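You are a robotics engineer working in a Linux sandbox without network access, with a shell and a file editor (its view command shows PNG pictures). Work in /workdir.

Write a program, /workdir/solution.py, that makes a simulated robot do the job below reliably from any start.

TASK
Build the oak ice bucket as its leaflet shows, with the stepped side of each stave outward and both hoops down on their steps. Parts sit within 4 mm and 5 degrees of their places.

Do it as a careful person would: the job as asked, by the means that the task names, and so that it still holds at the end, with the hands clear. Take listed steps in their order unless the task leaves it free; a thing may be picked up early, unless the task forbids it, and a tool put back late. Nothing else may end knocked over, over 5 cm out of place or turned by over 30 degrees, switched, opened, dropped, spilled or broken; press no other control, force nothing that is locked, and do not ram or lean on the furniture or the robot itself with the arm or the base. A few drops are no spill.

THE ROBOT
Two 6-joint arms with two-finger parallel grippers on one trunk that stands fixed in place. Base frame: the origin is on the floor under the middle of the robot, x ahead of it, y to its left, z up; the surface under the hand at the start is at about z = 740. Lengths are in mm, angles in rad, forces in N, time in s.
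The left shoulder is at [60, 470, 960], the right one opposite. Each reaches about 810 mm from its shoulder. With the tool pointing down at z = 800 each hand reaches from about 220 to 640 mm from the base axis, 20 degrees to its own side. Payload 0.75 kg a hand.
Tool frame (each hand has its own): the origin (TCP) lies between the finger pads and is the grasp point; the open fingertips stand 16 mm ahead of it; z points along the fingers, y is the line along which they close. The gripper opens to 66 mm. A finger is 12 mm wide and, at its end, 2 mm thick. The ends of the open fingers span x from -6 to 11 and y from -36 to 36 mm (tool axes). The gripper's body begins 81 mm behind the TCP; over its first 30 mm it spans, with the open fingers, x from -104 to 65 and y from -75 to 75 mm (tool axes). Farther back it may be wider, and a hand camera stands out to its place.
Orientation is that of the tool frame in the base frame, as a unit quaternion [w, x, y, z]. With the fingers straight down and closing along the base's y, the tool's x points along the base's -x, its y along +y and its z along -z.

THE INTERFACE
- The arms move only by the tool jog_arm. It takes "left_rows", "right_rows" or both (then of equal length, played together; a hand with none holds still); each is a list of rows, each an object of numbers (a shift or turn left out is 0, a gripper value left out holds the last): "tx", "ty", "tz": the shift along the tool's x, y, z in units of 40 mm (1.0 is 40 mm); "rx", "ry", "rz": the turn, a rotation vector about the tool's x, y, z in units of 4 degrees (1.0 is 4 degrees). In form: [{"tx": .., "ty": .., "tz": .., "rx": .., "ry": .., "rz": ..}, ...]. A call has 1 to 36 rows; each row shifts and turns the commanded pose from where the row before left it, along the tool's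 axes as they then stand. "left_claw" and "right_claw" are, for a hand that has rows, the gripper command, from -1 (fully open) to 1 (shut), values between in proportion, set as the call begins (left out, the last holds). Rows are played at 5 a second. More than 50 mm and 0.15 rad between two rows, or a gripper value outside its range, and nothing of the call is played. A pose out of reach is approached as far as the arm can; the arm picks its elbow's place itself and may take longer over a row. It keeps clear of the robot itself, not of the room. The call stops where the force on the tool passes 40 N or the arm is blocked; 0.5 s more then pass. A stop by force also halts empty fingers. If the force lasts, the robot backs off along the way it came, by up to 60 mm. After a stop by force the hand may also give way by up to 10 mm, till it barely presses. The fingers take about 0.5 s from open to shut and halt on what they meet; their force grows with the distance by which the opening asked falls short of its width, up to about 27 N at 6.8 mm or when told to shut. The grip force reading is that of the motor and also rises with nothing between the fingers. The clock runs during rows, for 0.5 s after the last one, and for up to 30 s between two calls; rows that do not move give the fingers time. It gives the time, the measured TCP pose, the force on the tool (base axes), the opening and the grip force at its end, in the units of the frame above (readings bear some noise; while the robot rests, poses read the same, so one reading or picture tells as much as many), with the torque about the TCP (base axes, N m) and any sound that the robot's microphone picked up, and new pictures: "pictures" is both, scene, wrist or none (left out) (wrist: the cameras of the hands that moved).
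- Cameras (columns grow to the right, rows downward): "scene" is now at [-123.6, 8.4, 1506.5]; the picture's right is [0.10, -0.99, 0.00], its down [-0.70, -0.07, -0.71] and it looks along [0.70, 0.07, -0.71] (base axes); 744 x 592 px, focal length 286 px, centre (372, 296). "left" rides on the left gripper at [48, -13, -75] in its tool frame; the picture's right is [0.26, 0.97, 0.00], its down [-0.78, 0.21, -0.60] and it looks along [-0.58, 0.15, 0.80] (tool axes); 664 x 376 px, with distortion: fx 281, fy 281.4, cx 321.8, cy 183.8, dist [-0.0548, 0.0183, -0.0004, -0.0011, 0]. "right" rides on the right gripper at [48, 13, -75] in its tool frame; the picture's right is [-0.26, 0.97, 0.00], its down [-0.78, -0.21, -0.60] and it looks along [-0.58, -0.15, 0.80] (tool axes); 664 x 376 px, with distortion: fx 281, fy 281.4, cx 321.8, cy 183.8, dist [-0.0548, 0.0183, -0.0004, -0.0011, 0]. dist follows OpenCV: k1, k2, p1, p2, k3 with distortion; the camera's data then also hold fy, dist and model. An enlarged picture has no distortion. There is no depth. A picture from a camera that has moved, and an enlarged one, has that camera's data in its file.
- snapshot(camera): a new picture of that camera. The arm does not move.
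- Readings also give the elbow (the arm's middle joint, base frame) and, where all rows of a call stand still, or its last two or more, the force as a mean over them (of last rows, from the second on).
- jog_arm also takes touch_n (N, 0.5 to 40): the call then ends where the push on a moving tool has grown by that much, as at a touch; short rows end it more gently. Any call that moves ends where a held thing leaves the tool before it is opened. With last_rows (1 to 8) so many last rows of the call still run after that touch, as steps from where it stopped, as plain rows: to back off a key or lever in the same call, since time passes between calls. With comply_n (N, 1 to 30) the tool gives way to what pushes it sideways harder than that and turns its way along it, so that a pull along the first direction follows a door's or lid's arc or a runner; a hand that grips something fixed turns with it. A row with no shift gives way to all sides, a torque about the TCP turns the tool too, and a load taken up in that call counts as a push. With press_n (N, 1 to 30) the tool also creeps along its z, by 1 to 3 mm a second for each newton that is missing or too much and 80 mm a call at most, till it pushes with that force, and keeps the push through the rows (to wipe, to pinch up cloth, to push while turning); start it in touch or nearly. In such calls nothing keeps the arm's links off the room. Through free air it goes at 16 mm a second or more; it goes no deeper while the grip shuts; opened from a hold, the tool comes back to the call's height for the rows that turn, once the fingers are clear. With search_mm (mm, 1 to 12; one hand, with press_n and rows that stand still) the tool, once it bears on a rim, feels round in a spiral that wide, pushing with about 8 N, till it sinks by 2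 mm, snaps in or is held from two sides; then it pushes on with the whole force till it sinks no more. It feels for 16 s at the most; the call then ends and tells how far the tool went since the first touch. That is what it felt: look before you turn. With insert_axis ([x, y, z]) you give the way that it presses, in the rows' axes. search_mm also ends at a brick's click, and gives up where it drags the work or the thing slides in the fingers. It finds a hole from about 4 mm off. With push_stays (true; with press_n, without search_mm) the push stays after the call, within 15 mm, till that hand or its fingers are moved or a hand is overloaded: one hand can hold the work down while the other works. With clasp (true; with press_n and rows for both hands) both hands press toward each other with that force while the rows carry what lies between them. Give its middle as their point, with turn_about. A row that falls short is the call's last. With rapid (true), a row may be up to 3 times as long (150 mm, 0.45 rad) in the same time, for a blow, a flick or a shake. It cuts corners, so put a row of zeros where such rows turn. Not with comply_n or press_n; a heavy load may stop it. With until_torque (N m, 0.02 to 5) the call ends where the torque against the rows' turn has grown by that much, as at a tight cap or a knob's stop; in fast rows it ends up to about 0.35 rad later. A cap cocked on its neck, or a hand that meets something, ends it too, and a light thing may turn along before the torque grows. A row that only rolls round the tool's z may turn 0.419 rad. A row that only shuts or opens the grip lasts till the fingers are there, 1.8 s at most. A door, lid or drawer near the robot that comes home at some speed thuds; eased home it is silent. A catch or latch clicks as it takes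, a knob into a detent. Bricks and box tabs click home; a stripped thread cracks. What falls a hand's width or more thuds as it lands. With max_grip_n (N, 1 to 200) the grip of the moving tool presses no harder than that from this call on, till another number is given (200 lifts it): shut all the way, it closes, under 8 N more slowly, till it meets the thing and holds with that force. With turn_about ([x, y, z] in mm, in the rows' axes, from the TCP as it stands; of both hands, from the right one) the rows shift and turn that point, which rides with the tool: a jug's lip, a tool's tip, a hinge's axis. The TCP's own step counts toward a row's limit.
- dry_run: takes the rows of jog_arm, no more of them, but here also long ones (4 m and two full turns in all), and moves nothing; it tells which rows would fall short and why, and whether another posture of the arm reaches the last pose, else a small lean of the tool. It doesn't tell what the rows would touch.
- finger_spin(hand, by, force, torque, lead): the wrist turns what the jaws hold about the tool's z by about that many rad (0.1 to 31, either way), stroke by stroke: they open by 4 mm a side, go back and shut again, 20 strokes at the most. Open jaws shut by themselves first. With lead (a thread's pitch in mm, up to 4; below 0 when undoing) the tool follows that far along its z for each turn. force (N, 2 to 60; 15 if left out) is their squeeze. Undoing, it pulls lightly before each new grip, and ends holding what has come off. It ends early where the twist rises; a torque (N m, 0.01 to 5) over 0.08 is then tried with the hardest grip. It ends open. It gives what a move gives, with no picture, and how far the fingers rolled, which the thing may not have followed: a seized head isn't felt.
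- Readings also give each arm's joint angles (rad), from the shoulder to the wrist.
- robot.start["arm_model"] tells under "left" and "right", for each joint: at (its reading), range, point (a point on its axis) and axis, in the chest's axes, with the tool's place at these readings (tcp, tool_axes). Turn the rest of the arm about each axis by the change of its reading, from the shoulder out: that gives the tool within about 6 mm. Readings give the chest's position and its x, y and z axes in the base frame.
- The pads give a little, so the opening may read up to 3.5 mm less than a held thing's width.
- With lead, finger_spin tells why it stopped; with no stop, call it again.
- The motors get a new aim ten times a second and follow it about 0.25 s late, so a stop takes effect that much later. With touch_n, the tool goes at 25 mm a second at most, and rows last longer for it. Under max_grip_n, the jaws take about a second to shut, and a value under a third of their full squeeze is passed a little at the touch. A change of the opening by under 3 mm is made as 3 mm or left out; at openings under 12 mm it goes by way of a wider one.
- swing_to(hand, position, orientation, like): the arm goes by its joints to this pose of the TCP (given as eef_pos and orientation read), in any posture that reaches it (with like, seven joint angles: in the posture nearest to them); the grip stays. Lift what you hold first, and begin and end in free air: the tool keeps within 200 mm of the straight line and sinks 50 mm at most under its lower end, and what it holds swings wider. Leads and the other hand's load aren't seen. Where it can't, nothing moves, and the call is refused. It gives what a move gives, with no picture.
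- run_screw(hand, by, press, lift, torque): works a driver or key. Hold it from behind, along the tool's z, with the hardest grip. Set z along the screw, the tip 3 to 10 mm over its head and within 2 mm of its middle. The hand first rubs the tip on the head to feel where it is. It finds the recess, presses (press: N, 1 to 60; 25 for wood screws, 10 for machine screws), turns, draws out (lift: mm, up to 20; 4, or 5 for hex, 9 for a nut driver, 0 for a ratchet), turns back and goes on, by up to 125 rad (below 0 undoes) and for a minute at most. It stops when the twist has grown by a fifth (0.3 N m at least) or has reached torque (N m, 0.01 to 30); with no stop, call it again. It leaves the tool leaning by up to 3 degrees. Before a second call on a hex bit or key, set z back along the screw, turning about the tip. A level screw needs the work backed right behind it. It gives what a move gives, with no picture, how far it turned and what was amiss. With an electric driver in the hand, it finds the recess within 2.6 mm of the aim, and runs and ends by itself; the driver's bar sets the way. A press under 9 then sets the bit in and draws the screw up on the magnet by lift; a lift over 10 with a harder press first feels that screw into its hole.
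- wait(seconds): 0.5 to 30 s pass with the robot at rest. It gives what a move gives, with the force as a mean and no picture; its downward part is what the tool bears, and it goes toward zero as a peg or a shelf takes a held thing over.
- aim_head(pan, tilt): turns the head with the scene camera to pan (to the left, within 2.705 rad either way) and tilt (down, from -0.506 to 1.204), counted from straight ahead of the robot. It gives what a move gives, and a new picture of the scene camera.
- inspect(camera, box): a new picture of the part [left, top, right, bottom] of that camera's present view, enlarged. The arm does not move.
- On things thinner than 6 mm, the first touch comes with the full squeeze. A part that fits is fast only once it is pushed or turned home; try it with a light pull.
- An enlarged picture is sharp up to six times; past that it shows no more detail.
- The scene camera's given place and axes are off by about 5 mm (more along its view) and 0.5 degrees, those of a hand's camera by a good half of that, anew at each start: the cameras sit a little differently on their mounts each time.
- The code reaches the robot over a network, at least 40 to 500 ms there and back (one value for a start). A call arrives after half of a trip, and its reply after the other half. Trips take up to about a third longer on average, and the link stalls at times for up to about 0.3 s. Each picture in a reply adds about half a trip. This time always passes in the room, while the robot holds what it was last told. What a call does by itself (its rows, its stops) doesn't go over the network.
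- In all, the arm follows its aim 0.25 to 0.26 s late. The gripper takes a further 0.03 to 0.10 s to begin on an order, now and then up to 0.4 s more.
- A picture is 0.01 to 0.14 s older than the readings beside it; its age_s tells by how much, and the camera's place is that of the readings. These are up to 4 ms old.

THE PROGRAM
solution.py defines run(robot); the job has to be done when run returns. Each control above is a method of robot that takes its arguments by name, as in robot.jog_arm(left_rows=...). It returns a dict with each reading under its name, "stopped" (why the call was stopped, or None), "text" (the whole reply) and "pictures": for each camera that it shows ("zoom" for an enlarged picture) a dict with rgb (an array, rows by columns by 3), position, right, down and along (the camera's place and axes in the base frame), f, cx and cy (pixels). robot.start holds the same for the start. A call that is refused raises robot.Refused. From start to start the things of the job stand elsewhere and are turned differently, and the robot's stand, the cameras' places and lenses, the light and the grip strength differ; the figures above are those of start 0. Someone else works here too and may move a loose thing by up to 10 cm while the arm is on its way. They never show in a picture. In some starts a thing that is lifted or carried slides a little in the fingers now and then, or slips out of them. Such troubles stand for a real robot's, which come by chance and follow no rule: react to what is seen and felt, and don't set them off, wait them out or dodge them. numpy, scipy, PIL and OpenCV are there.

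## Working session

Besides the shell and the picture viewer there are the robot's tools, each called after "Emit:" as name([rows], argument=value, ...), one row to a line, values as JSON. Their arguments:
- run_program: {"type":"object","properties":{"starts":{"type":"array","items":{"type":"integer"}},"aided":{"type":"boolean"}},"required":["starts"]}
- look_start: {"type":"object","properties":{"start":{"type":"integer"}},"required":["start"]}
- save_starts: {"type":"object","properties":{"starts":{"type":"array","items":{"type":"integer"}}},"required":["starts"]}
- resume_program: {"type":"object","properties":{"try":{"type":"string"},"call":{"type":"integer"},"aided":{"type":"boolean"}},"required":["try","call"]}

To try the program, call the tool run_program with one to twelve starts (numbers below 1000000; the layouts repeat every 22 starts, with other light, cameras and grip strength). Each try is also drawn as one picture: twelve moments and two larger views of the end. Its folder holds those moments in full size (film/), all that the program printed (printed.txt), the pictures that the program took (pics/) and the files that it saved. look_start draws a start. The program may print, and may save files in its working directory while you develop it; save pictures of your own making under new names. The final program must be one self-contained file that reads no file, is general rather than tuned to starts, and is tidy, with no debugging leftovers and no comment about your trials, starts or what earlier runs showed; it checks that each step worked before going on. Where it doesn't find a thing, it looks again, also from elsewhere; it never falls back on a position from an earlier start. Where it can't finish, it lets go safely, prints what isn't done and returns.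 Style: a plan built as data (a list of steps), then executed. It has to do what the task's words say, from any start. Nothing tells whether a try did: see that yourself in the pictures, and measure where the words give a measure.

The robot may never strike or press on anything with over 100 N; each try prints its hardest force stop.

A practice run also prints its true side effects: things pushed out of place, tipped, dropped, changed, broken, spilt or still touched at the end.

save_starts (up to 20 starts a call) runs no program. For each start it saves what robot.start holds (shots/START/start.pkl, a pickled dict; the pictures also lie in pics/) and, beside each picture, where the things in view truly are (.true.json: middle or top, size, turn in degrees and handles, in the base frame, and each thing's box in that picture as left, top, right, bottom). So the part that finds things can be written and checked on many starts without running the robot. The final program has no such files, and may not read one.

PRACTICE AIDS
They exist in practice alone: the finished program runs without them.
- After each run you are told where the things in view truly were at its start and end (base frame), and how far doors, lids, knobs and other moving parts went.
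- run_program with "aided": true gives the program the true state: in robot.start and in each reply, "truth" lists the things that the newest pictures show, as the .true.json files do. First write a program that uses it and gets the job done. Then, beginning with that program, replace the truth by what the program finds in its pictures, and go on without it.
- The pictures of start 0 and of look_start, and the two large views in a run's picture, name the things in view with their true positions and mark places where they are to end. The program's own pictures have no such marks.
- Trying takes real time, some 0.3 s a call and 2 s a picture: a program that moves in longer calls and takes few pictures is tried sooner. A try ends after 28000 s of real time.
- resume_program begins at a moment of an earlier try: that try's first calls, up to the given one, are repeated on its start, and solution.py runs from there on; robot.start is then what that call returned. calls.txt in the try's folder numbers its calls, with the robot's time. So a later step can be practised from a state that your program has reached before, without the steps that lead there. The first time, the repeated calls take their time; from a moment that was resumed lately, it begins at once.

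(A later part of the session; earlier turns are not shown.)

```bash
cd /workdir; cat src/p50*.py src/p55*.py
```

```text
from p45_calibration import *
# ----------------------------------------------------------- choosing grips


@dataclass
class Grip:
    """A tool pose to close the fingers at, and how to come and go."""
    cost: float
    arm: Arm
    pose: np.ndarray
    opening: float
    width: float = 8.0
    lift: np.ndarray = None

    def back(self, distance):
        return self.pose @ shift(z=-distance)


@functools.cache
def hand(side, opening):
    return Body(finger_hulls(opening) + body_hulls(side))


def near(cloud, point, radius):
    return cloud[norm(cloud - np.float32(point)) < radius]


def effort(arm, poses):
    """The worst strain at these tool poses; infinite if one is out of reach."""
    found = [arm.easiest(T) for T in poses]
    return np.inf if any(q is None for q in found) else max(map(strain, found))


def face_grip(point, angle, side):
    """Fingers on a stave's faces at this point, from the top turned by `angle` toward x.

    The hand's camera is on that side of the stave's x.
    """
    return frame(rot_y(angle) @ DOWN @ rot_z(0 if side < 0 else np.pi), point) @ shift(-2, 0, -8)


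def top_grip(side, lean):
    return face_grip((0, -0.5, STAVE_HALF - 18), side * lean, side)


TENON_GRIPS = [face_grip((0, 2.5, -39), np.pi + angle, side) for angle in (0, 0.6, -0.6) for side in (1, -1)]
FLANK_GRIPS = [face_grip((0, 1, -4), angle, side) for angle in (1.4, -1.4) for side in (1, -1)]


def pinch_table():
    """Ways to pinch a stave by its sides (axis 0) or its faces (axis 1), cheapest first, as columns."""
    sections = [(0, 0, 0, -55, 17.5), (1, 0, 0, -55, 6.5)]
    for along in (0, -12, 12, -24, 24, -39, 44):
        radius = next(r for r, z in STAVE_PROFILE[1::2] if along < z)
        back = STAVE_BACK * np.cos(STAVE_WEDGE) - SLOT_RING
        edge, crown = radius * np.cos(STAVE_WEDGE) - SLOT_RING, radius - SLOT_RING
        sections += [(0, 0, (back + edge) / 2, along, 2 * radius * np.sin(STAVE_WEDGE)),
                     (1, 0, (back + crown) / 2, along, crown - back)]
    ways = itertools.product((0, 0.22, -0.22, 0.45, -0.45), (0, 0.45, -0.45),
                             (0, 0.25, -0.25, 0.5, -0.5, 0.65, -0.65, 0.8, -0.8), (0, np.pi), (10, 6, 3.5, 2, 0.5))
    table = np.array([section + way for section, way in itertools.product(sections, ways)])
    axis, _, _, along, _, roll, yaw, tilt, _, depth = table.T
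    cost = (((along + 4) / 35) ** 2 + 2.5 * np.abs(roll) + 7 * np.abs(yaw) + tilt ** 2
            + (1 + 2 * axis) * np.interp(depth, (0.5, 3.5, 10), (1.3, 0.4, 0)))
    return np.c_[cost, table][np.argsort(cost)].T


PINCHES = pinch_table()


def stave_holds(arm, S):
    """Tool poses within the arm's reach that pinch a stave at S, as (cost, pose, width)."""
    cost, axis, *centre, width, roll, yaw, tilt, flip, depth = PINCHES
    closing = S[:3, axis.astype(int)]
    slope = np.arcsin(np.clip(closing[2], -1, 1)) + roll
    T = np.tile(np.eye(4), (len(cost), 1, 1))
    T[:, :3, :3] = (Rotation.from_euler("ZXY", np.c_[heading(closing) - np.pi / 2 + yaw, slope, tilt + np.pi])
                    * Rotation.from_rotvec(np.outer(flip, UP))).as_matrix()
    depth = depth + width / 2 * np.abs(np.sin(roll))
    T[:, :3, 3] = apply(S, np.transpose(centre)) - 2 * T[:, :3, 0] + (depth - 16)[:, None] * T[:, :3, 2]
    fine = ((np.abs(slope) < 0.8) & (hand(arm.side, 36).height(T) > TABLE_Z + 0.3)
            & (norm(T[:, :3, 3] - HAND * T[:, :3, 2] - shoulder(arm.side)) < 598))
    return zip(cost[fine], T[fine], width[fine])


def lift_way(arm, S):
    """Out of the rack's groove for a stave that stands; else up, and a little toward the arm."""
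    if S[2, 2] > 0.97:
        return S[:3, 2]
    return unit(UP + 0.2 * unit((shoulder(arm.side) - S[:3, 3]) * [1, 1, 0]))


def pick_grip(arm, S, cloud, wished=(), shunned=(), limit=np.inf):
    """The cheapest grip on the stave at S that has room among the points, or None.

    `wished` are further (cost, pose, width) to choose from; `shunned` are tool poses that failed.
    """
    close, around = near(cloud, S[:3, 3], 110), near(cloud, S[:3, 3], 330)
    around = around[around[:, 2] > S[2, 3] + 15]
    both = np.r_[close, np.float32(apply(S, STAVE_POINTS))]
    lift = lift_way(arm, S)
    covered = 4.0 * (min(STAVE_BODY.gap(shift(*lift * h) @ S, close, 1) for h in (8, 18, 32)) < -1.5)
    best = None
    for cost, T, width in sorted([*wished, *stave_holds(arm, S)], key=lambda hold: hold[0]):
        cost += covered
        if cost >= limit:
            break
        cost += effort(arm, [T])
        cost += sum(2.0 for P in shunned if norm(T[:3, 3] - P[:3, 3]) < 15 and T[:3, 1] @ P[:3, 1] > 0.9)
        if cost >= limit or hand(arm.side, round(width)).gap(T, close, 1) < -0.5:
            continue
        cost += 0.5 * effort(arm, [T @ shift(z=-60), shift(*lift * 35) @ T])
        for spare in (16, 9) if width > 20 else (28, 14):
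            body = hand(arm.side, round(width + spare))
            if cost >= limit or body.height(T) < TABLE_Z or body.gap(T, both, 1) < -0.3:
                continue
            fingers = min(body.gap(T @ shift(z=-back), both, 6) for back in (3, 12, 25))
            rest = min(body.gap(T @ shift(z=-back), around, 12) for back in (0, 30, 60))
            total = cost + 0.12 * (6 - fingers) ** 2 + 0.01 * (12 - rest) ** 2
            if min(fingers, rest) > 0.3 and total < limit:
                best, limit = Grip(total, arm, T, round(width + spare), width, lift), total
    return best


def free_sides(slot, filled):
    """The sides of a slot, as signs of a stave's x, where no stave stands yet."""
    return [side for side in (1, -1) if (slot - side) % SLOTS not in filled]


def slot_entry(home, free):
    """Where a stave waits before it goes to its seat: over it, and clear of its neighbours."""
    return home @ shift(8 * sum(free), 0 if len(free) == 2 else 22, 45)


def seating_cost(arm, bottom, slot, filled, G):
    """How hard it is to seat a stave that the arm holds by the grip G."""
    home, free = seat(bottom, slot), free_sides(slot, filled)
    lean = np.arccos(np.clip(-G[2, 2], -1, 1))
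    camera = apply(G, arm.mount[:3, 3])
    if abs(G[1, 1]) < 0.97 or lean > 0.85 or apply(G, [0, 0, 8])[2] < 25 or abs(camera[0]) < 35:
        return np.inf
    cost = effort(arm, [shift(z=-6) @ home @ G, shift(z=45) @ home @ G, slot_entry(home, free) @ G]) + (lean / 0.5) ** 2
    cost += 3 * (camera[0] * free[0] < 0) if len(free) == 1 else 0
    cost += 0 if free else 2 * (1 + home[0, 1])
    if cost < np.inf and len(free) < 2:
        beside = [apply(inv(home) @ seat(bottom, slot - side), STAVE_POINTS) for side in (1, -1) if side not in free]
        if hand(arm.side, 20).gap(G, np.float32(np.concatenate(beside)), 2) < 1:
            return np.inf
    return cost


class SlotOrder:
    """The ways to fill the bottom's slots, each next to the last, and what they cost."""

    def __init__(self, arms, bottom):
        self.arms, self.bottom = arms, bottom
        self.grips = functools.cache(self._grips)
        self.remaining = functools.cache(self._remaining)

    @staticmethod
    def of(rig, bench):
        """The bench's order of slots, worked out anew if the bucket has moved."""
        if bench.order is None or not alike(bench.order.bottom, bench.bottom, 5, 0.05):
            bench.order = SlotOrder(list(rig.arms.values()), bench.bottom)
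        return bench.order

    @staticmethod
    def next_slots(filled):
        return [slot for slot in range(SLOTS)
                if slot not in filled and (not filled or len(free_sides(slot, filled)) < 2)]

    def _grips(self, slot, free):
        beside = {(slot - side) % SLOTS for side in (1, -1) if side not in free}
        grips = itertools.product(self.arms, free or (1, -1), (0, 0.15, 0.3, 0.45, 0.6, 0.75))
        costs = [(seating_cost(arm, self.bottom, slot, beside, top_grip(side, lean)), arm, top_grip(side, lean))
                 for arm, side, lean in grips]
        return [entry for entry in costs if entry[0] < np.inf]

    def options(self, filled):
        """Each way to seat the next stave, as (cost with all that follows, arm, slot, grip)."""
        return [(cost + self.remaining(filled | {slot}), arm, slot, G) for slot in self.next_slots(filled)
                for cost, arm, G in self.grips(slot, tuple(free_sides(slot, filled)))]

    def _remaining(self, filled):
        if len(filled) == SLOTS:
            return 0.0
        return min([1e3 + self.remaining(filled | {self.next_slots(filled)[0]})]
                   + [cost + 0.8 * (arm.name == "left") for cost, arm, *_ in self.options(filled)])


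def fits_beside(giver, taker, G, opening=36):
    """Whether the taker can come to the grip G on the giver's stave, and the giver leave again."""
    T = giver.held @ G
    theirs = surface(finger_hulls(giver.width + 16) + finger_hulls(giver.width) + body_hulls(giver.side), 8)
    ways = [T @ shift(z=-back) for back in (0, 20, 50)] + [shift(z=back) @ T for back in (20, 50)]
    return min(hand(taker.side, opening).gap(P, theirs, 10) for P in ways) > 4


TURNS = Rotation.random(700, random_state=0).as_matrix()


def meetings(giver, taker, grips, spots, onward):
    """Postures of both arms for handing a stave over, as (cost, giver's, taker's, grip), cheapest first.

    Spots are (cost, point); `onward` is where the taker goes next.
    """
    found = []
    for G, (extra, spot) in itertools.product(grips, spots):
        poses = np.tile(shift(*spot), (len(TURNS), 1, 1))
        poses[:, :3, :3] = TURNS
        tools = {giver: poses @ inv(giver.held), taker: poses @ G}
        likely = np.ones(len(TURNS), bool)
        for arm, T in tools.items():
            wrists = T[:, :3, 3] - HAND * T[:, :3, 2]
            likely &= (norm(wrists - shoulder(arm.side)) < 590) & (wrists[:, 2] > 930) & (wrists[:, 1] * arm.side > -30)
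        found += [(extra, tools[giver][n], tools[taker][n], G) for n in np.nonzero(likely)[0]]
    costed = []
    for n in np.random.default_rng(0).permutation(len(found))[:1500]:
        extra, giving, taking, G = found[n]
        p, q = giver.easiest(giving), taker.easiest(taking)
        if p is not None and q is not None:
            travel = np.abs(p - giver.goal).max() + np.abs(q - onward).max()
            costed.append((extra + 2 * (strain(p) + strain(q)) + 0.4 * travel, p, q, G))
    return sorted(costed, key=lambda entry: entry[0])
from p50_grips import *
# ---------------------------------------------------- keeping track of things

BOTTOM_POINTS = surface(BOTTOM.hulls, 5.0)
CLOSE = (3, 3, 3, 0.01, 0.01, 0.015)
HEAD_AIMS = [(0.1, 0.8), (-0.15, 0.75), (0.35, 0.85)]
SIDE_VIEWS = [(-0.2, 0, 1), (-0.3, -0.7, 1), (-0.6, 0.3, 1)]


class Bench:
    """Where the things on the table are, as last seen."""

    def __init__(self):
        self.bottom = None
        self.rack = None
        self.filled = frozenset()
        self.mounted = []
        self.rounds = {}
        self.staves = []
        self.misses = []
        self.failed_grips = []
        self.surveys = 0
        self.front = np.inf
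        self.order = None

    def bucket(self):
        """The bucket as far as it is built, about the bottom's origin."""
        return Assembly([(BOTTOM, np.eye(4), 1.0)] + [(STAVE, seat(np.eye(4), slot), 0.3) for slot in self.filled]
                        + [(part.shape, shift(z=part.place), 0.5) for part in self.mounted])

    def bucket_points(self):
        points = [BOTTOM_POINTS] + [apply(seat(np.eye(4), slot), STAVE_POINTS) for slot in self.filled]
        return apply(self.bottom, np.concatenate(points + [part.points + part.place * UP for part in self.mounted]))

    def furnishings(self, but=None):
        """Points on the rack and on the round parts that wait on the tray."""
        points = [apply(self.rounds[part.name], part.points) for part in ROUNDS
                  if part.name in self.rounds and part is not but]
        return np.float32(np.concatenate(points + [apply(self.rack, RACK_POINTS)]))

    def cloud(self, but=None):
        """Points on everything but one loose stave or round part."""
        points = [apply(S, STAVE_POINTS) for S, _ in self.staves if S is not but]
        far = max([CLEAR_X] + [S[0, 3] + 40 for S, _ in self.staves])
        return np.float32(np.concatenate(points + [self.furnishings(but), self.bucket_points(), wall(far)]))

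    def doubt(self, S, points):
        """What it costs to go for a stave that was seen with this score."""
        return max(0, 330 - points) / 30 + 4 * sum(norm(S[:3, 3] - spot) < 30 for spot in self.misses)


def parked(arm):
    return arm.easiest(frame(DOWN, (300, 540 * arm.side, 1100)))


def vantage(arm, target, way, distance, cloud):
    """A posture from which the hand's camera sees the target from about this way and distance."""
    rng = np.random.default_rng(0)
    for spread in (0.1, 0.2, 0.35, 0.6):
        eyes = target + distance * unit(unit(way) + rng.normal(size=(10, 3)) * spread)
        found = viewpoints(arm, target, eyes, cloud, CLEAR_Z)
        if found:
            return min(found, key=lambda q: np.abs(q - parked(arm)).max())
    return parked(arm)


def survey_spot(bench):
    """Where to look for staves: about the surest one, or else over the table in turn."""
    likely = [S[:3, 3] for S, points in sorted(bench.staves, key=lambda stave: bench.doubt(*stave))
              if bench.doubt(S, points) < 7.5]
    if likely:
        return np.r_[np.mean(near(np.array(likely), likely[0], 220), 0)[:2], TABLE_Z + 20]
    x, y, _ = bench.rack[:3, 3]
    spots = [(x, y), (x - 110, y + 90), (x + 60, y - 170), bench.bottom[:2, 3], (x + 70, y + 130), (x - 120, y - 100)]
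    return np.r_[spots[bench.surveys % len(spots)], TABLE_Z + 20]


def rest(rig, bench, arm):
    """Takes an arm out of the other's way; the left one waits where it overlooks the staves."""
    if arm.name == "left" and len(bench.filled) < SLOTS:
        goal = vantage(arm, survey_spot(bench), (0, 0.8, 1), 410, wall(CLEAR_X - 30))
    else:
        goal = arm.easiest(frame(DOWN, (310, 330 * arm.side, 1040)))
    rig.travel(arm, goal, bench.cloud(), TABLE_Z + 40)


def wide_look(rig, arm, spot):
    across = rig.camera(arm.name).pose[:3, 0]
    return rig.look(arm.name, [spot - 280 * across, spot + 280 * across])


def survey(rig, bench):
    """Finds the rack and the loose staves, from the head and from two places of the left hand."""
    arm, spot = rig.left, survey_spot(bench)
    rest(rig, bench, arm)
    views = [rig.look("scene", drum(spot, 270, TABLE_Z, TABLE_Z + 60)), wide_look(rig, arm, spot)]
    way = SIDE_VIEWS[bench.surveys % len(SIDE_VIEWS)]
    rig.travel(arm, vantage(arm, spot, way, 400, wall(CLEAR_X - 30)), bench.cloud(), CLEAR_Z)
    views.append(wide_look(rig, arm, spot))
    bench.surveys += 1
    if norm(spot - bench.rack[:3, 3]) < 170:
        bench.rack = find_rack(views, bench.rack)
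    bucket = bench.bucket()
    views = [view.besides(RACK, bench.rack).besides(bucket, bench.bottom) for view in views]
    bench.staves = find_staves(views, lambda points: norm(points - spot) < 330,
                               np.float32(np.r_[bench.furnishings(), bench.bucket_points()]),
                               [S for S, _ in bench.staves], 100)


def bucket_in(view, bench, hulls=(), spread=2.0):
    """The bucket's pose in a view, close to where it is known to be, and the share of it that shows."""
    bucket = bench.bucket()
    view = view.behind(bucket.placed(bench.bottom) + list(hulls))
    T, _ = fit([view], bucket, bench.bottom, np.array([1, 1, 1, 0, 0, 0.006]) * spread, 8, 1, CLOSE)
    return T, support([view], bucket, T)


def find_bucket(rig, bench):
    """Follows the bucket, should it have been pushed or moved."""
    bucket = bench.bucket()
    for radius in (110, 230):
        view = rig.look("scene", drum(bench.bottom[:3, 3], radius, TABLE_Z, TABLE_Z + 140))
        guess = bench.bottom
        if radius > 110:
            x, y, z = guess[:3, 3]
            grid = itertools.product(np.arange(-140, 141, 5), np.arange(-140, 141, 5), np.radians([-10, 0, 10]))
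            poses = np.array([frame(rot_z(yaw) @ guess[:3, :3], (x + dx, y + dy, z)) for dx, dy, yaw in grid])
            guess = search([view], BOTTOM, poses, LEVEL)[0]
            guess = search([view], bucket, np.array([guess @ frame(rot_z(yaw)) for yaw in np.radians(range(0, 360, 6))]),
                           LEVEL, 20)[0]
        view = view.behind(bucket.placed(guess))
        T, _ = fit([view], bucket, guess, [3, 3, 0, 0, 0, 0.03], 12, 1, LEVEL)
        if support([view], bucket, T) > 0.35:
            bench.bottom = T
            view = view.besides(bucket, T)
            bench.filled |= {slot for slot in SlotOrder.next_slots(bench.filled)
                             if support([view.behind(STAVE.placed(seat(T, slot)))], STAVE, seat(T, slot)) > 0.52}
            return
    raise Trouble("the bucket is not to be seen")


def aligned_views(rig, bench, arm, points, cameras=("scene",)):
    """The hand's view and those of other cameras, each set right by the bucket in it; and the tool's pose."""
    load = arm.load.placed(arm.pose @ arm.held) if arm.load else []
    points = np.r_[points, drum(bench.bottom[:3, 3], 78, TABLE_Z + 10, bench.bottom[2, 3])]
    views, tool = [], arm.pose
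    for name in (arm.name, *cameras):
        view = rig.look(name, points)
        T, share = bucket_in(view, bench, load)
        if share > 0.33:
            views.append(view.moved(bench.bottom @ inv(T)).besides(bench.bucket(), bench.bottom))
            if name == arm.name:
                tool = views[0].pose @ inv(arm.mount)
    if not views:
        raise Trouble("the bucket is not where it was")
    return views, tool


# ------------------------------------------------------------ getting ready

def learn_arms(rig, bench):
    """Shows the bottom to both hand cameras from many postures, which tells where the hands truly are."""
    for arm in rig.arms.values():
        arm.offset = np.zeros(6)
        rig.anchor(arm, arm.joints)
    rig.follow({arm: joint_way(arm.side, arm.goal, parked(arm)) for arm in rig.arms.values()})
    for aim in HEAD_AIMS:
        rig.turn_head(*aim)
        rough, _ = find_bottom(rig.look("scene", drum((490, 10), 260, TABLE_Z, TABLE_Z + 30)))
        if rough is not None:
            scene = rig.look("scene", drum(rough[:3, 3], 100, TABLE_Z, TABLE_Z + 30))
            seen, points = find_bottom(scene)
            if points > 400:
                break
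    else:
        raise Trouble("the bucket's bottom is not to be seen")
    guess = frame(rot_z(heading(seen[:, 0])), (*seen[:2, 3], TABLE_Z + BOTTOM_HEIGHT))
    sightings = []
    for arm in rig.arms.values():
        for q in telling_postures(arm, guess[:3, 3], 8):
            rig.travel(arm, q, wall(CLEAR_X - 30), CLEAR_Z)
            view = rig.look(arm.name, drum(guess[:3, 3], 105, TABLE_Z, TABLE_Z + 50))
            T, points = find_bottom(view)
            if points > 600:
                sightings.append((arm, arm.reading, view.given, inv(view.pose) @ T))
        rig.travel(arm, parked(arm), wall(CLEAR_X - 30), CLEAR_Z)
        if sum(owner is arm for owner, *_ in sightings) < 5:
            raise Trouble(f"the {arm.name} hand's camera saw the bottom too seldom")
    bench.bottom, misfits = calibrate(sightings, guess)
    for arm in rig.arms.values():
        arm.goal = arm.goal + arm.offset
    if np.sort(misfits)[-3] > 8:
        raise Trouble("the pictures of the bottom do not agree")
    slots = np.round((heading(bench.bottom[:, 0]) - heading(seen[:, 0])) * SLOTS / (2 * np.pi))
    seen = seen @ frame(rot_z(slots * 2 * np.pi / SLOTS))
    rig.head_error = inv(scene.given) @ bench.bottom @ inv(seen) @ scene.pose


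def find_parts(rig, bench):
    """Finds the rack, the staves, the hoops, the liner and the lid."""
    x, y, _ = bench.bottom[:3, 3]
    bench.rack = find_rack([rig.look("scene", drum((510, 270), 280, TABLE_Z, TABLE_Z + 60))])
    for radius in (300, 240, 380):
        missing = [part for part in ROUNDS if part.name not in bench.rounds]
        if missing:
            view = rig.look("scene", drum((480, y - 290), radius, TABLE_Z, TABLE_Z + 60))
            bench.rounds.update({name: T for name, (T, _) in find_rounds(view, missing).items()})
    bench.front = min([x] + [T[0, 3] for T in bench.rounds.values()])
    survey(rig, bench)
    if len(bench.staves) < SLOTS:
        survey(rig, bench)
```

```bash
cd /workdir; cat src/p60*.py src/p65*.py
```

```text
from p55_bench import *
# ---------------------------------------------------------- handling staves

STAND_OFF = 55.0
HANDOVER_COST = 2.5


def stave_corners(S):
    return apply(S, corners((-24, 24), (-12, 16), (-68, 68)))


def shortfall(arm, T):
    return norm(arm.pose[:3, 3] - T[:3, 3])


def carrier(rig):
    return next((arm for arm in rig.arms.values() if arm.load), None)


def let_go(rig, arm, opening, way):
    """Opens the hand and draws it away."""
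    arm.load = None
    rig.grip(arm, opening, settle=3)
    rig.back_off(arm, way)


def measure_load(rig, arm):
    """Looks how the thing in the hand lies in the fingers."""
    shape, guess = arm.load, arm.pose @ arm.held
    outline = np.concatenate(shape.placed(guess))
    view = rig.look(arm.name, outline + 0.15 * (outline - outline.mean(0)))
    P, _ = fit([view], shape, guess, [2, 2, 2, 0.06, 0.06, 0.06], 30)
    if support([view], shape, P) < 0.55:
        slides = itertools.product(np.arange(-0.3, 0.31, 0.1), np.arange(-1.5, 1.6, 0.12), (-12, 0, 12), (-6, 0, 6))
        poses = [arm.pose @ about(8 * UP, rot_y(turn) @ rot_x(roll)) @ shift(x, 0, z) @ arm.held
                 for roll, turn, x, z in slides]
        P = max(P, search([view], shape, np.array(poses))[0], key=lambda T: score([view], shape, T[None]))
    if shape is STAVE:
        P, _ = polish([view], P)
    if support([view], shape, P) < 0.3:
        raise Trouble(f"the {arm.name} hand's camera does not show what it should hold")
    arm.held = arm.mount @ inv(view.pose) @ P


def choose_grip(rig, bench, S, limit, wished=()):
    """The best grip of either arm on a loose stave; one that stands can be taken as it is to be seated."""
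    best, cloud = None, bench.cloud(S)
    for arm in rig.arms.values():
        holds = [(-1.0, grip.pose, grip.width) for grip in wished if grip.arm is arm]
        if S[2, 2] > 0.97:
            options = SlotOrder.of(rig, bench).options(bench.filled)
            least = min([cost for cost, *_ in options], default=0)
            holds += [(cost - least - HANDOVER_COST, S @ G, 8) for cost, owner, _, G in options if owner is arm]
        grip = pick_grip(arm, S, cloud, holds, bench.failed_grips, limit)
        if grip:
            best, limit = grip, grip.cost
    return best


def choose_stave(rig, bench):
    """The loose stave that is surest and easiest to take, those that lie highest first, and its grip."""
    best, least = None, 16.0
    ranked = [(bench.doubt(S, points) - (S[2, 3] - TABLE_Z) / 25, S) for S, points in bench.staves]
    for extra, S in sorted(ranked, key=lambda entry: entry[0]):
        grip = choose_grip(rig, bench, S, least - extra)
        if grip:
            best, least = (S, grip), grip.cost + extra
    if best is None:
        bench.misses += [S[:3, 3] for S, _ in bench.staves]
        raise Trouble("no stave is found that can be gripped")
    return best


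def take_stave(rig, bench, S, grip):
    """Goes to a loose stave, makes sure of it from close by, grips it and lifts it."""
    for _ in range(3):
        arm = grip.arm
        rest(rig, bench, rig.other(arm))
        rig.travel(arm, arm.solve(grip.back(STAND_OFF), arm.easiest(grip.pose)), bench.cloud(), opening=grip.opening)
        others = [P for P, _ in bench.staves if P is not S]
        view = rig.look(arm.name, drum(S[:3, 3], 70, S[2, 3] - 30, S[2, 3] + 30).tolist() + stave_corners(S).tolist())
        view = view.behind([hull for P in others if norm(P[:3, 3] - S[:3, 3]) < 150 for hull in STAVE.placed(P)])
        seen, points = polish([view], fit([view], STAVE, S, [3, 3, 3, 0.04, 0.04, 0.04])[0])
        if support([view], STAVE, seen) < 0.4:
            bench.misses.append(S[:3, 3])
            raise Trouble("a stave is not where it was seen")
        motion = min((P @ inv(S) for P in turned_about(seen)), key=lambda M: norm(rotvec(M[:3, :3])))
        bench.staves = [(seen, points) if P is S else (P, sure) for P, sure in bench.staves]
        S, planned = seen, Grip(0, arm, motion @ grip.pose, grip.opening, grip.width)
        grip = choose_grip(rig, bench, S, 20, [planned])
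        if grip is None:
            bench.misses.append(S[:3, 3])
            raise Trouble("there is no room to grip a stave")
        if grip.arm is arm and alike(grip.back(STAND_OFF), arm.pose, 25, 0.3):
            break
    else:
        raise Trouble("no grip on a stave could be settled")
    back = -grip.pose[:3, 2]
    if abs(arm.width - grip.opening) > 3:
        rig.grip(arm, grip.opening)
    if not rig.approach(arm, grip.pose, back) and shortfall(arm, grip.pose) < 5:
        rig.grip(arm, 0, settle=4)
        if abs(arm.width - grip.width) < 7 and arm.width > 2.5:
            arm.load, arm.held = STAVE, inv(arm.pose) @ S
    if not arm.load:
        bench.failed_grips.append(grip.pose)
        let_go(rig, arm, grip.opening, back * STAND_OFF)
        raise Trouble("the fingers did not get hold of a stave")
    bench.staves = [stave for stave in bench.staves if stave[0] is not S]
    arm.goal = arm.joints
    rig.straight(arm, shift(*grip.lift * 22) @ arm.pose, 3, settle=0)
    rig.back_off(arm, grip.lift * 45)
    measure_load(rig, arm)


def meeting_spots(bench):
    """Places in the air for handing over, best over the bare table."""
    hollow = [bench.bottom] + [T for name, T in bench.rounds.items() if name == LINER.name]
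    grid = itertools.product(np.array([20, 90]) + max(bench.front, 370), (-80, 10, 100, 190), (950, 1010))
    return [(sum(max(0, 120 - norm(T[:2, 3] - spot[:2])) for T in hollow) / 60, spot) for spot in grid]


def hand_over(rig, bench, giver, grips, onward):
    """Passes the stave to the other hand, which takes it by one of these grips."""
    taker, cloud = rig.other(giver), bench.cloud()
    bodies = Body(giver.hulls()), hand(taker.side, 36)
    for _, p, q, G in meetings(giver, taker, grips, meeting_spots(bench), onward)[:150]:
        giving, taking = forward(giver.side, p), forward(taker.side, q)
        leaving = giver.line(p, giving @ shift(z=-STAND_OFF))
        coming = taker.line(q, taking @ shift(z=-STAND_OFF))
        if leaving and coming and min(body.gap(T @ shift(z=-back), cloud) for back in (0, STAND_OFF)
                                      for body, T in zip(bodies, (giving, taking))) > 25:
            break
    else:
        raise Trouble("the hands find no place to meet")
    rig.travel(giver, p, cloud, TABLE_Z + 40)
    rig.travel(taker, coming[-1], cloud, TABLE_Z + 40, opening=36)
    for attempt in range(2):
        guess = giver.pose @ giver.held
        view = rig.look(taker.name, stave_corners(guess))
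        S, _ = fit([view], STAVE, guess, [3, 3, 3, 0.03, 0.03, 0.03], 30, freedom=(5, 5, 5, 0.03, 0.03, 0.03))
        if support([view], STAVE, S) > 0.4 and alike(S, guess, 9, 0.1):
            break
        measure_load(rig, giver)
    else:
        S = giver.pose @ giver.held
    T = S @ G
    if not alike(T, taking, 30, 0.35):
        raise Trouble("the stave has slid in the fingers")
    if not rig.approach(taker, T, -T[:3, 2]) and shortfall(taker, T) < 5:
        rig.grip(taker, 0, settle=4)
        if 3 < taker.width < 15:
            taker.load, taker.held = STAVE, inv(taker.pose) @ S
    if not taker.load:
        let_go(rig, taker, 36, -T[:3, 2] * STAND_OFF)
        raise Trouble("the other hand did not get hold of the stave")
    let_go(rig, giver, giver.width + 18, -giver.pose[:3, 2] * STAND_OFF)
    rest(rig, bench, giver)
    measure_load(rig, taker)


def regrip(rig, bench):
    """Passes the stave between the hands till one holds it fit for a slot; gives that hand and the slot."""
    order = SlotOrder.of(rig, bench)
    for _ in range(6):
        arm = carrier(rig)
        other, G = rig.other(arm), inv(arm.held)
        direct, slot = min((seating_cost(arm, bench.bottom, slot, bench.filled, G)
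                            + order.remaining(bench.filled | {slot}), slot) for slot in order.next_slots(bench.filled))
        options = sorted(order.options(bench.filled), key=lambda option: option[0])
        if not options:
            raise Trouble("no slot is within reach")
        passed = next((option for option in options if option[1] is other and fits_beside(arm, other, option[3])), None)
        twice = options[0][0] + 2 * HANDOVER_COST
        if direct <= min(twice, passed[0] + HANDOVER_COST if passed else np.inf):
            return arm, slot
        if passed and passed[0] + HANDOVER_COST <= twice:
            _, _, slot, G = passed
            hand_over(rig, bench, arm, [G], other.easiest(seat(bench.bottom, slot) @ G))
        else:
            grips = ([G for G in TENON_GRIPS if fits_beside(arm, other, G)]
                     or [G for G in FLANK_GRIPS + [top_grip(1, 0), top_grip(-1, 0)] if fits_beside(arm, other, G)])
            hand_over(rig, bench, arm, grips, other.goal)
    raise Trouble("the stave could not be brought into a fit grip")


# ------------------------------------------------- lining up with the bucket

def load_at_bucket(rig, bench, arm, cameras):
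    """The pose of what the hand holds, measured against the bucket."""
    outline = np.concatenate(arm.load.placed(arm.pose @ arm.held))
    views, tool = aligned_views(rig, bench, arm, outline, cameras)
    P, _ = fit(views, arm.load, tool @ arm.held, [1, 1, 1, 0.012, 0.012, 0.012], 12, 1, (3, 3, 3, 0.04, 0.04, 0.04))
    if support(views, arm.load, P) < 0.33:
        measure_load(rig, arm)
        raise Trouble("what the hand holds has slid in the fingers")
    arm.held = inv(tool) @ P
    return P


def line_up(rig, bench, arm, aim, tip, away, tolerance, cameras=("scene",)):
    """Brings the load to the aim, its point `tip` within the tolerance; gives how much too high that is.

    The joints stick, so each try comes down the same way, from over and `away`, shifted by the last miss.
    """
    P = load_at_bucket(rig, bench, arm, cameras)
    order = arm.solve(arm.command, arm.reading)
    order = arm.reading if order is None else order
    goal, gain, run_up = shift(*1.5 * away + 3 * UP) @ aim, 1.0, None
    for attempt in range(14):
        T = goal @ inv(P) @ arm.pose
        q, above = arm.solve(T, arm.joints), arm.solve(shift(*3 * away + 12 * UP) @ T, arm.joints)
        if q is None or above is None:
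            raise Trouble("the place is out of the arm's reach")
        if run_up is None:
            run_up = np.minimum(above - q, [1, -0.002, 1, 1, 1, 1])
            run_up += 2.3 * arm.lag * np.sign(run_up)
        order = order + gain * (q - arm.joints)
        if any(rig.swing(arm, forward(arm.side, angles), angles) for angles in (order + run_up, order)):
            raise Trouble("something is in the way at the bucket")
        P = load_at_bucket(rig, bench, arm, cameras)
        miss = (apply(P, tip) - apply(aim, tip)) @ aim[:3, :3]
        turn = difference(aim, P)[3:] * [1, 1, arm.load is STAVE]
        ease = 1 + max(0, attempt - 1) / 6
        if (np.abs(miss[:2]) < np.multiply(tolerance, ease)).all() and miss[2] < 3 and norm(turn) < 0.024 * ease:
            return miss[2]
        goal, gain = aim, 0.9 if norm(miss * [1, 1, 0.5]) > 1.6 else 0.55
    raise Trouble("the part could not be lined up with its place")


def lower_in(rig, arm, height, depth, drift=(0, 0, 0)):
    """Lowers the load onto a rim this far below, wriggles it if it stays there, and takes it in to the depth."""
    rim = arm.pose[2, 3] - height
    low = shift(z=-height - 7) @ arm.command
    rig.send({arm: between(arm.command, low, 1.5)})
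    for radius in (2, 3.5, 5):
        if rim - arm.pose[2, 3] < 3:
            rig.send({arm: [shift(*point) @ low for point in ring(radius, -radius / 2, 10)] + [low]})
    if rim - arm.pose[2, 3] < 3:
        return False
    rig.send({arm: between(low, shift(*drift + (7 - depth) * UP) @ low, 2 + depth / 40)})
    return True


# ----------------------------------------------------------- seating staves

TIP = np.array([0, 0, -STAVE_HALF])
TENON_LENGTH = STAVE_HALF + SHOULDER
HOVER = 3.5


def stands_in(rig, bench, arm, slot):
    """How far over its seat a stave stands in this slot."""
    home = seat(bench.bottom, slot)
    views, _ = aligned_views(rig, bench, arm, stave_corners(home))
    poses = refine(views, STAVE, np.array([shift(z=up) @ home for up in range(0, 15, 2)]),
                   freedom=(1, 1, 3, 0.02, 0.02, 0.02))
    S = poses[score(views, STAVE, poses).argmax()]
    if support(views, STAVE, S) < 0.3 or norm(apply(S, TIP)[:2] - home[:2, 3]) > 3:
        raise Trouble("the stave did not stay in its slot")
    return S[2, 3] - home[2, 3]


def seat_stave(rig, bench, arm, slot):
    """Puts the held stave's tenon into the slot, lets go and looks that it stands."""
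    home, free = seat(bench.bottom, slot), free_sides(slot, bench.filled)
    away = home[:3, :3] @ {0: [0, 2, 0], 1: [sum(free), 0.3, 0], 2: [0, 0, 0]}[len(free)]
    aim = shift(z=TENON_LENGTH + HOVER) @ about(apply(home, TIP), rot(0.013 * np.cross(UP, away))) @ home
    entry = arm.solve(slot_entry(home, free) @ inv(arm.held), arm.easiest(home @ inv(arm.held)))
    rig.travel(arm, entry, bench.cloud(), TABLE_Z + 30)
    for _ in range(4):
        height = HOVER + line_up(rig, bench, arm, aim, TIP, away, (0.55, 0.45))
        hover = arm.command
        if (lower_in(rig, arm, height, TENON_LENGTH + 6, -2.5 * home[:3, 1])
                and load_at_bucket(rig, bench, arm, ("scene",))[2, 3] < home[2, 3] + 7):
            break
        rig.send({arm: between(arm.command, shift(z=22) @ hover, 3) + between(shift(z=22) @ hover, hover, 4)})
    else:
        raise Trouble("the stave did not go into its slot")
    rig.send({arm: between(arm.command, shift(z=4) @ arm.command, 2)}, settle=0)
    let_go(rig, arm, 22, unit(UP - arm.pose[:3, 2]) * 50)
    for _ in range(3):
        height = stands_in(rig, bench, arm, slot)
        if height < 2:
            break
        rig.grip(arm, 0)
        rig.approach(arm, frame(arm.pose[:3, :3], apply(home, (0, -1.5, STAVE_HALF - 10))) @ shift(-2, 0, -16),
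                     UP, (height + 25, height + 14, 0))
        rig.back_off(arm, 45 * UP)
    bench.filled |= {slot}
    rest(rig, bench, arm)


def add_stave(rig, bench, number):
    """Fetches a stave and stands it in the next slot, so that this many stand."""
    if len(bench.filled) >= number:
        return
    if not carrier(rig):
        survey(rig, bench)
        take_stave(rig, bench, *choose_stave(rig, bench))
    arm, slot = regrip(rig, bench)
    rest(rig, bench, rig.other(arm))
    seat_stave(rig, bench, arm, slot)
    find_bucket(rig, bench)
from p60_staves import *
# ---------------------------------------------- bringing the bottom in reach

def put_down(rig, bench, arm, spared=()):
    """Lays what the hand holds on a free part of the table or of the rack, away from the spared points."""
    cloud = np.float32(np.r_[bench.cloud(), np.reshape(spared, (-1, 3))])
    body, options = Body(arm.hulls()), []
    spots = itertools.product(np.arange(bench.front, 600, 35), np.arange(bench.bottom[1, 3], bench.rack[1, 3] + 90, 35))
    for (x, y), yaw, tilt in itertools.product(spots, np.arange(8) * np.pi / 4, (0, 0.4, -0.4, 0.75)):
        T = frame(rot_z(yaw) @ rot_y(tilt) @ DOWN, (x, y, 0))
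        on_rack = np.abs(apply(inv(bench.rack), (x, y, 0))[:2]).max() < 60
        T[2, 3] = TABLE_Z + 24 * on_rack + 2 - body.height(T)
        S = T @ arm.held
        options.append((effort(arm, [T, shift(z=60) @ T]) + (S[2, 3] - TABLE_Z - 24 * on_rack) / 6 + on_rack, T))
    options = sorted(options, key=lambda option: option[0])[:400]
    cost, T = min(((cost + max(0, 25 - body.gap(shift(z=3) @ T, cloud[cloud[:, 2] > body.height(T) - 1])) / 2, T)
                   for cost, T in options), key=lambda option: option[0])
    rig.travel(arm, arm.solve(shift(z=60) @ T, arm.easiest(T)), cloud)
    rig.approach(arm, T, UP, (20, 0))
    if arm.load is STAVE:
        bench.staves.append((arm.pose @ arm.held, 300))
    let_go(rig, arm, arm.width + 16, -arm.pose[:3, 2] * STAND_OFF)


def lane(bench):
    """The bottom's way to where both arms reach all its slots, as points; and the loose staves on it."""
    start, best = bench.bottom[:2, 3], None
    rack = cKDTree(apply(bench.rack, RACK_POINTS)[:, :2])
    tray = cKDTree(np.concatenate([np.linspace(A[:2, 3], B[:2, 3], 12) for A in bench.rounds.values()
                                   for B in bench.rounds.values()] or [[[0, -900]]]))
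    staves = [(S, cKDTree(apply(S, STAVE_POINTS[::7])[:, :2])) for S, points in bench.staves if points > 260]
    nearest = min(max(bench.front - 10, 385), start[0])
    for end in itertools.product(np.linspace(nearest, start[0], 8), start[1] + np.arange(-30, 61, 10)):
        way = np.linspace(start, end, 12)
        blocking = [S for S, outline in staves if outline.query(way[1:])[0].min() < min(88, outline.query(start)[0] - 1)]
        cost = (max(0, end[0] - 400) / 14) ** 1.5 + abs(end[1] - start[1]) / 20 + 4 * len(blocking)
        cost += 3 * (norm(way[-1] - start) > 1) + 100 * (1 < norm(way[-1] - start) < 25)
        for things, room in ((rack, 105), (tray, 180)):
            cost += max(0, min(room, things.query(start)[0]) - things.query(way)[0].min())
        if best is None or cost < best[0]:
            best = cost, way, blocking
    return best[1:]


def rim_grip(rig, bench, travel):
    """An arm and a tool pose with one finger in a slot and one outside the rim, to pull the bottom by."""
    options, cloud = [], bench.cloud()
    cloud = cloud[cloud[:, 2] > bench.bottom[2, 3] + 1]
    for arm, slot, tilt, flip in itertools.product(rig.arms.values(), range(SLOTS), np.arange(-3, 4) * 0.14, (0, np.pi)):
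        home = seat(bench.bottom, slot)
        T = home @ shift(0, 9, SHOULDER - 8) @ frame(rot_y(tilt) @ DOWN @ rot_z(flip)) @ shift(-2, 0, -16)
        poses = [T, shift(z=60) @ T, shift(*travel) @ T]
        cost = effort(arm, poses) + 6 * (1 - home[:3, 1] @ unit(travel)) + 8 * tilt ** 2
        if cost < 20:
            cost += max(0, 25 - min(hand(arm.side, 16).gap(P, cloud) for P in poses))
            options.append((cost, arm, T))
    if not options:
        raise Trouble("the bottom's rim is out of reach")
    return min(options, key=lambda option: option[0])[1:]


def draw_bottom(rig, bench):
    """Clears the way for the bottom and slides it to where both arms reach its slots."""
    if carrier(rig):
        put_down(rig, bench, carrier(rig))
    for _ in range(8):
        find_bucket(rig, bench)
        way, blocking = lane(bench)
        travel = np.r_[way[-1] - way[0], 0]
        if norm(travel) < 1:
            return
        if blocking:
            grips = [(S, grip) for S in blocking if (grip := choose_grip(rig, bench, S, 16))]
            take_stave(rig, bench, *(grips[0] if grips else choose_stave(rig, bench)))
            arm = carrier(rig)
            put_down(rig, bench, arm, np.concatenate([drum(spot, 95, TABLE_Z + 5, TABLE_Z + 30, 40) for spot in way]))
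            rest(rig, bench, arm)
            continue
        arm, T = rim_grip(rig, bench, travel)
        rest(rig, bench, rig.other(arm))
        rig.travel(arm, arm.solve(shift(z=60) @ T, arm.easiest(T)), bench.cloud(), opening=16)
        rig.approach(arm, T, UP, (30, 14, 10, 0))
        if shortfall(arm, T) < 4.5:
            rig.grip(arm, 0, settle=4)
            lag = np.zeros(3)
            for share in np.r_[np.linspace(0, 1, int(norm(travel) / 35) + 2)[1:], 1]:
                if not 3 < arm.width < 13 or rig.straight(arm, shift(*travel * share + lag) @ T, 6, settle=1):
                    break
                lag = np.clip(lag + 0.7 * (travel * share + T[:3, 3] - arm.pose[:3, 3]) * [1, 1, 0], -40, 40)
            bench.bottom = shift(*(arm.pose - T)[:2, 3]) @ bench.bottom
            rig.straight(arm, shift(z=9) @ arm.pose, 5)
            rig.send({arm: between(arm.command, shift(z=25) @ arm.command, 8)}, **arm.claw(13))
        rig.back_off(arm, 50 * UP)
        rest(rig, bench, arm)
    raise Trouble("the bottom could not be brought within reach")
```

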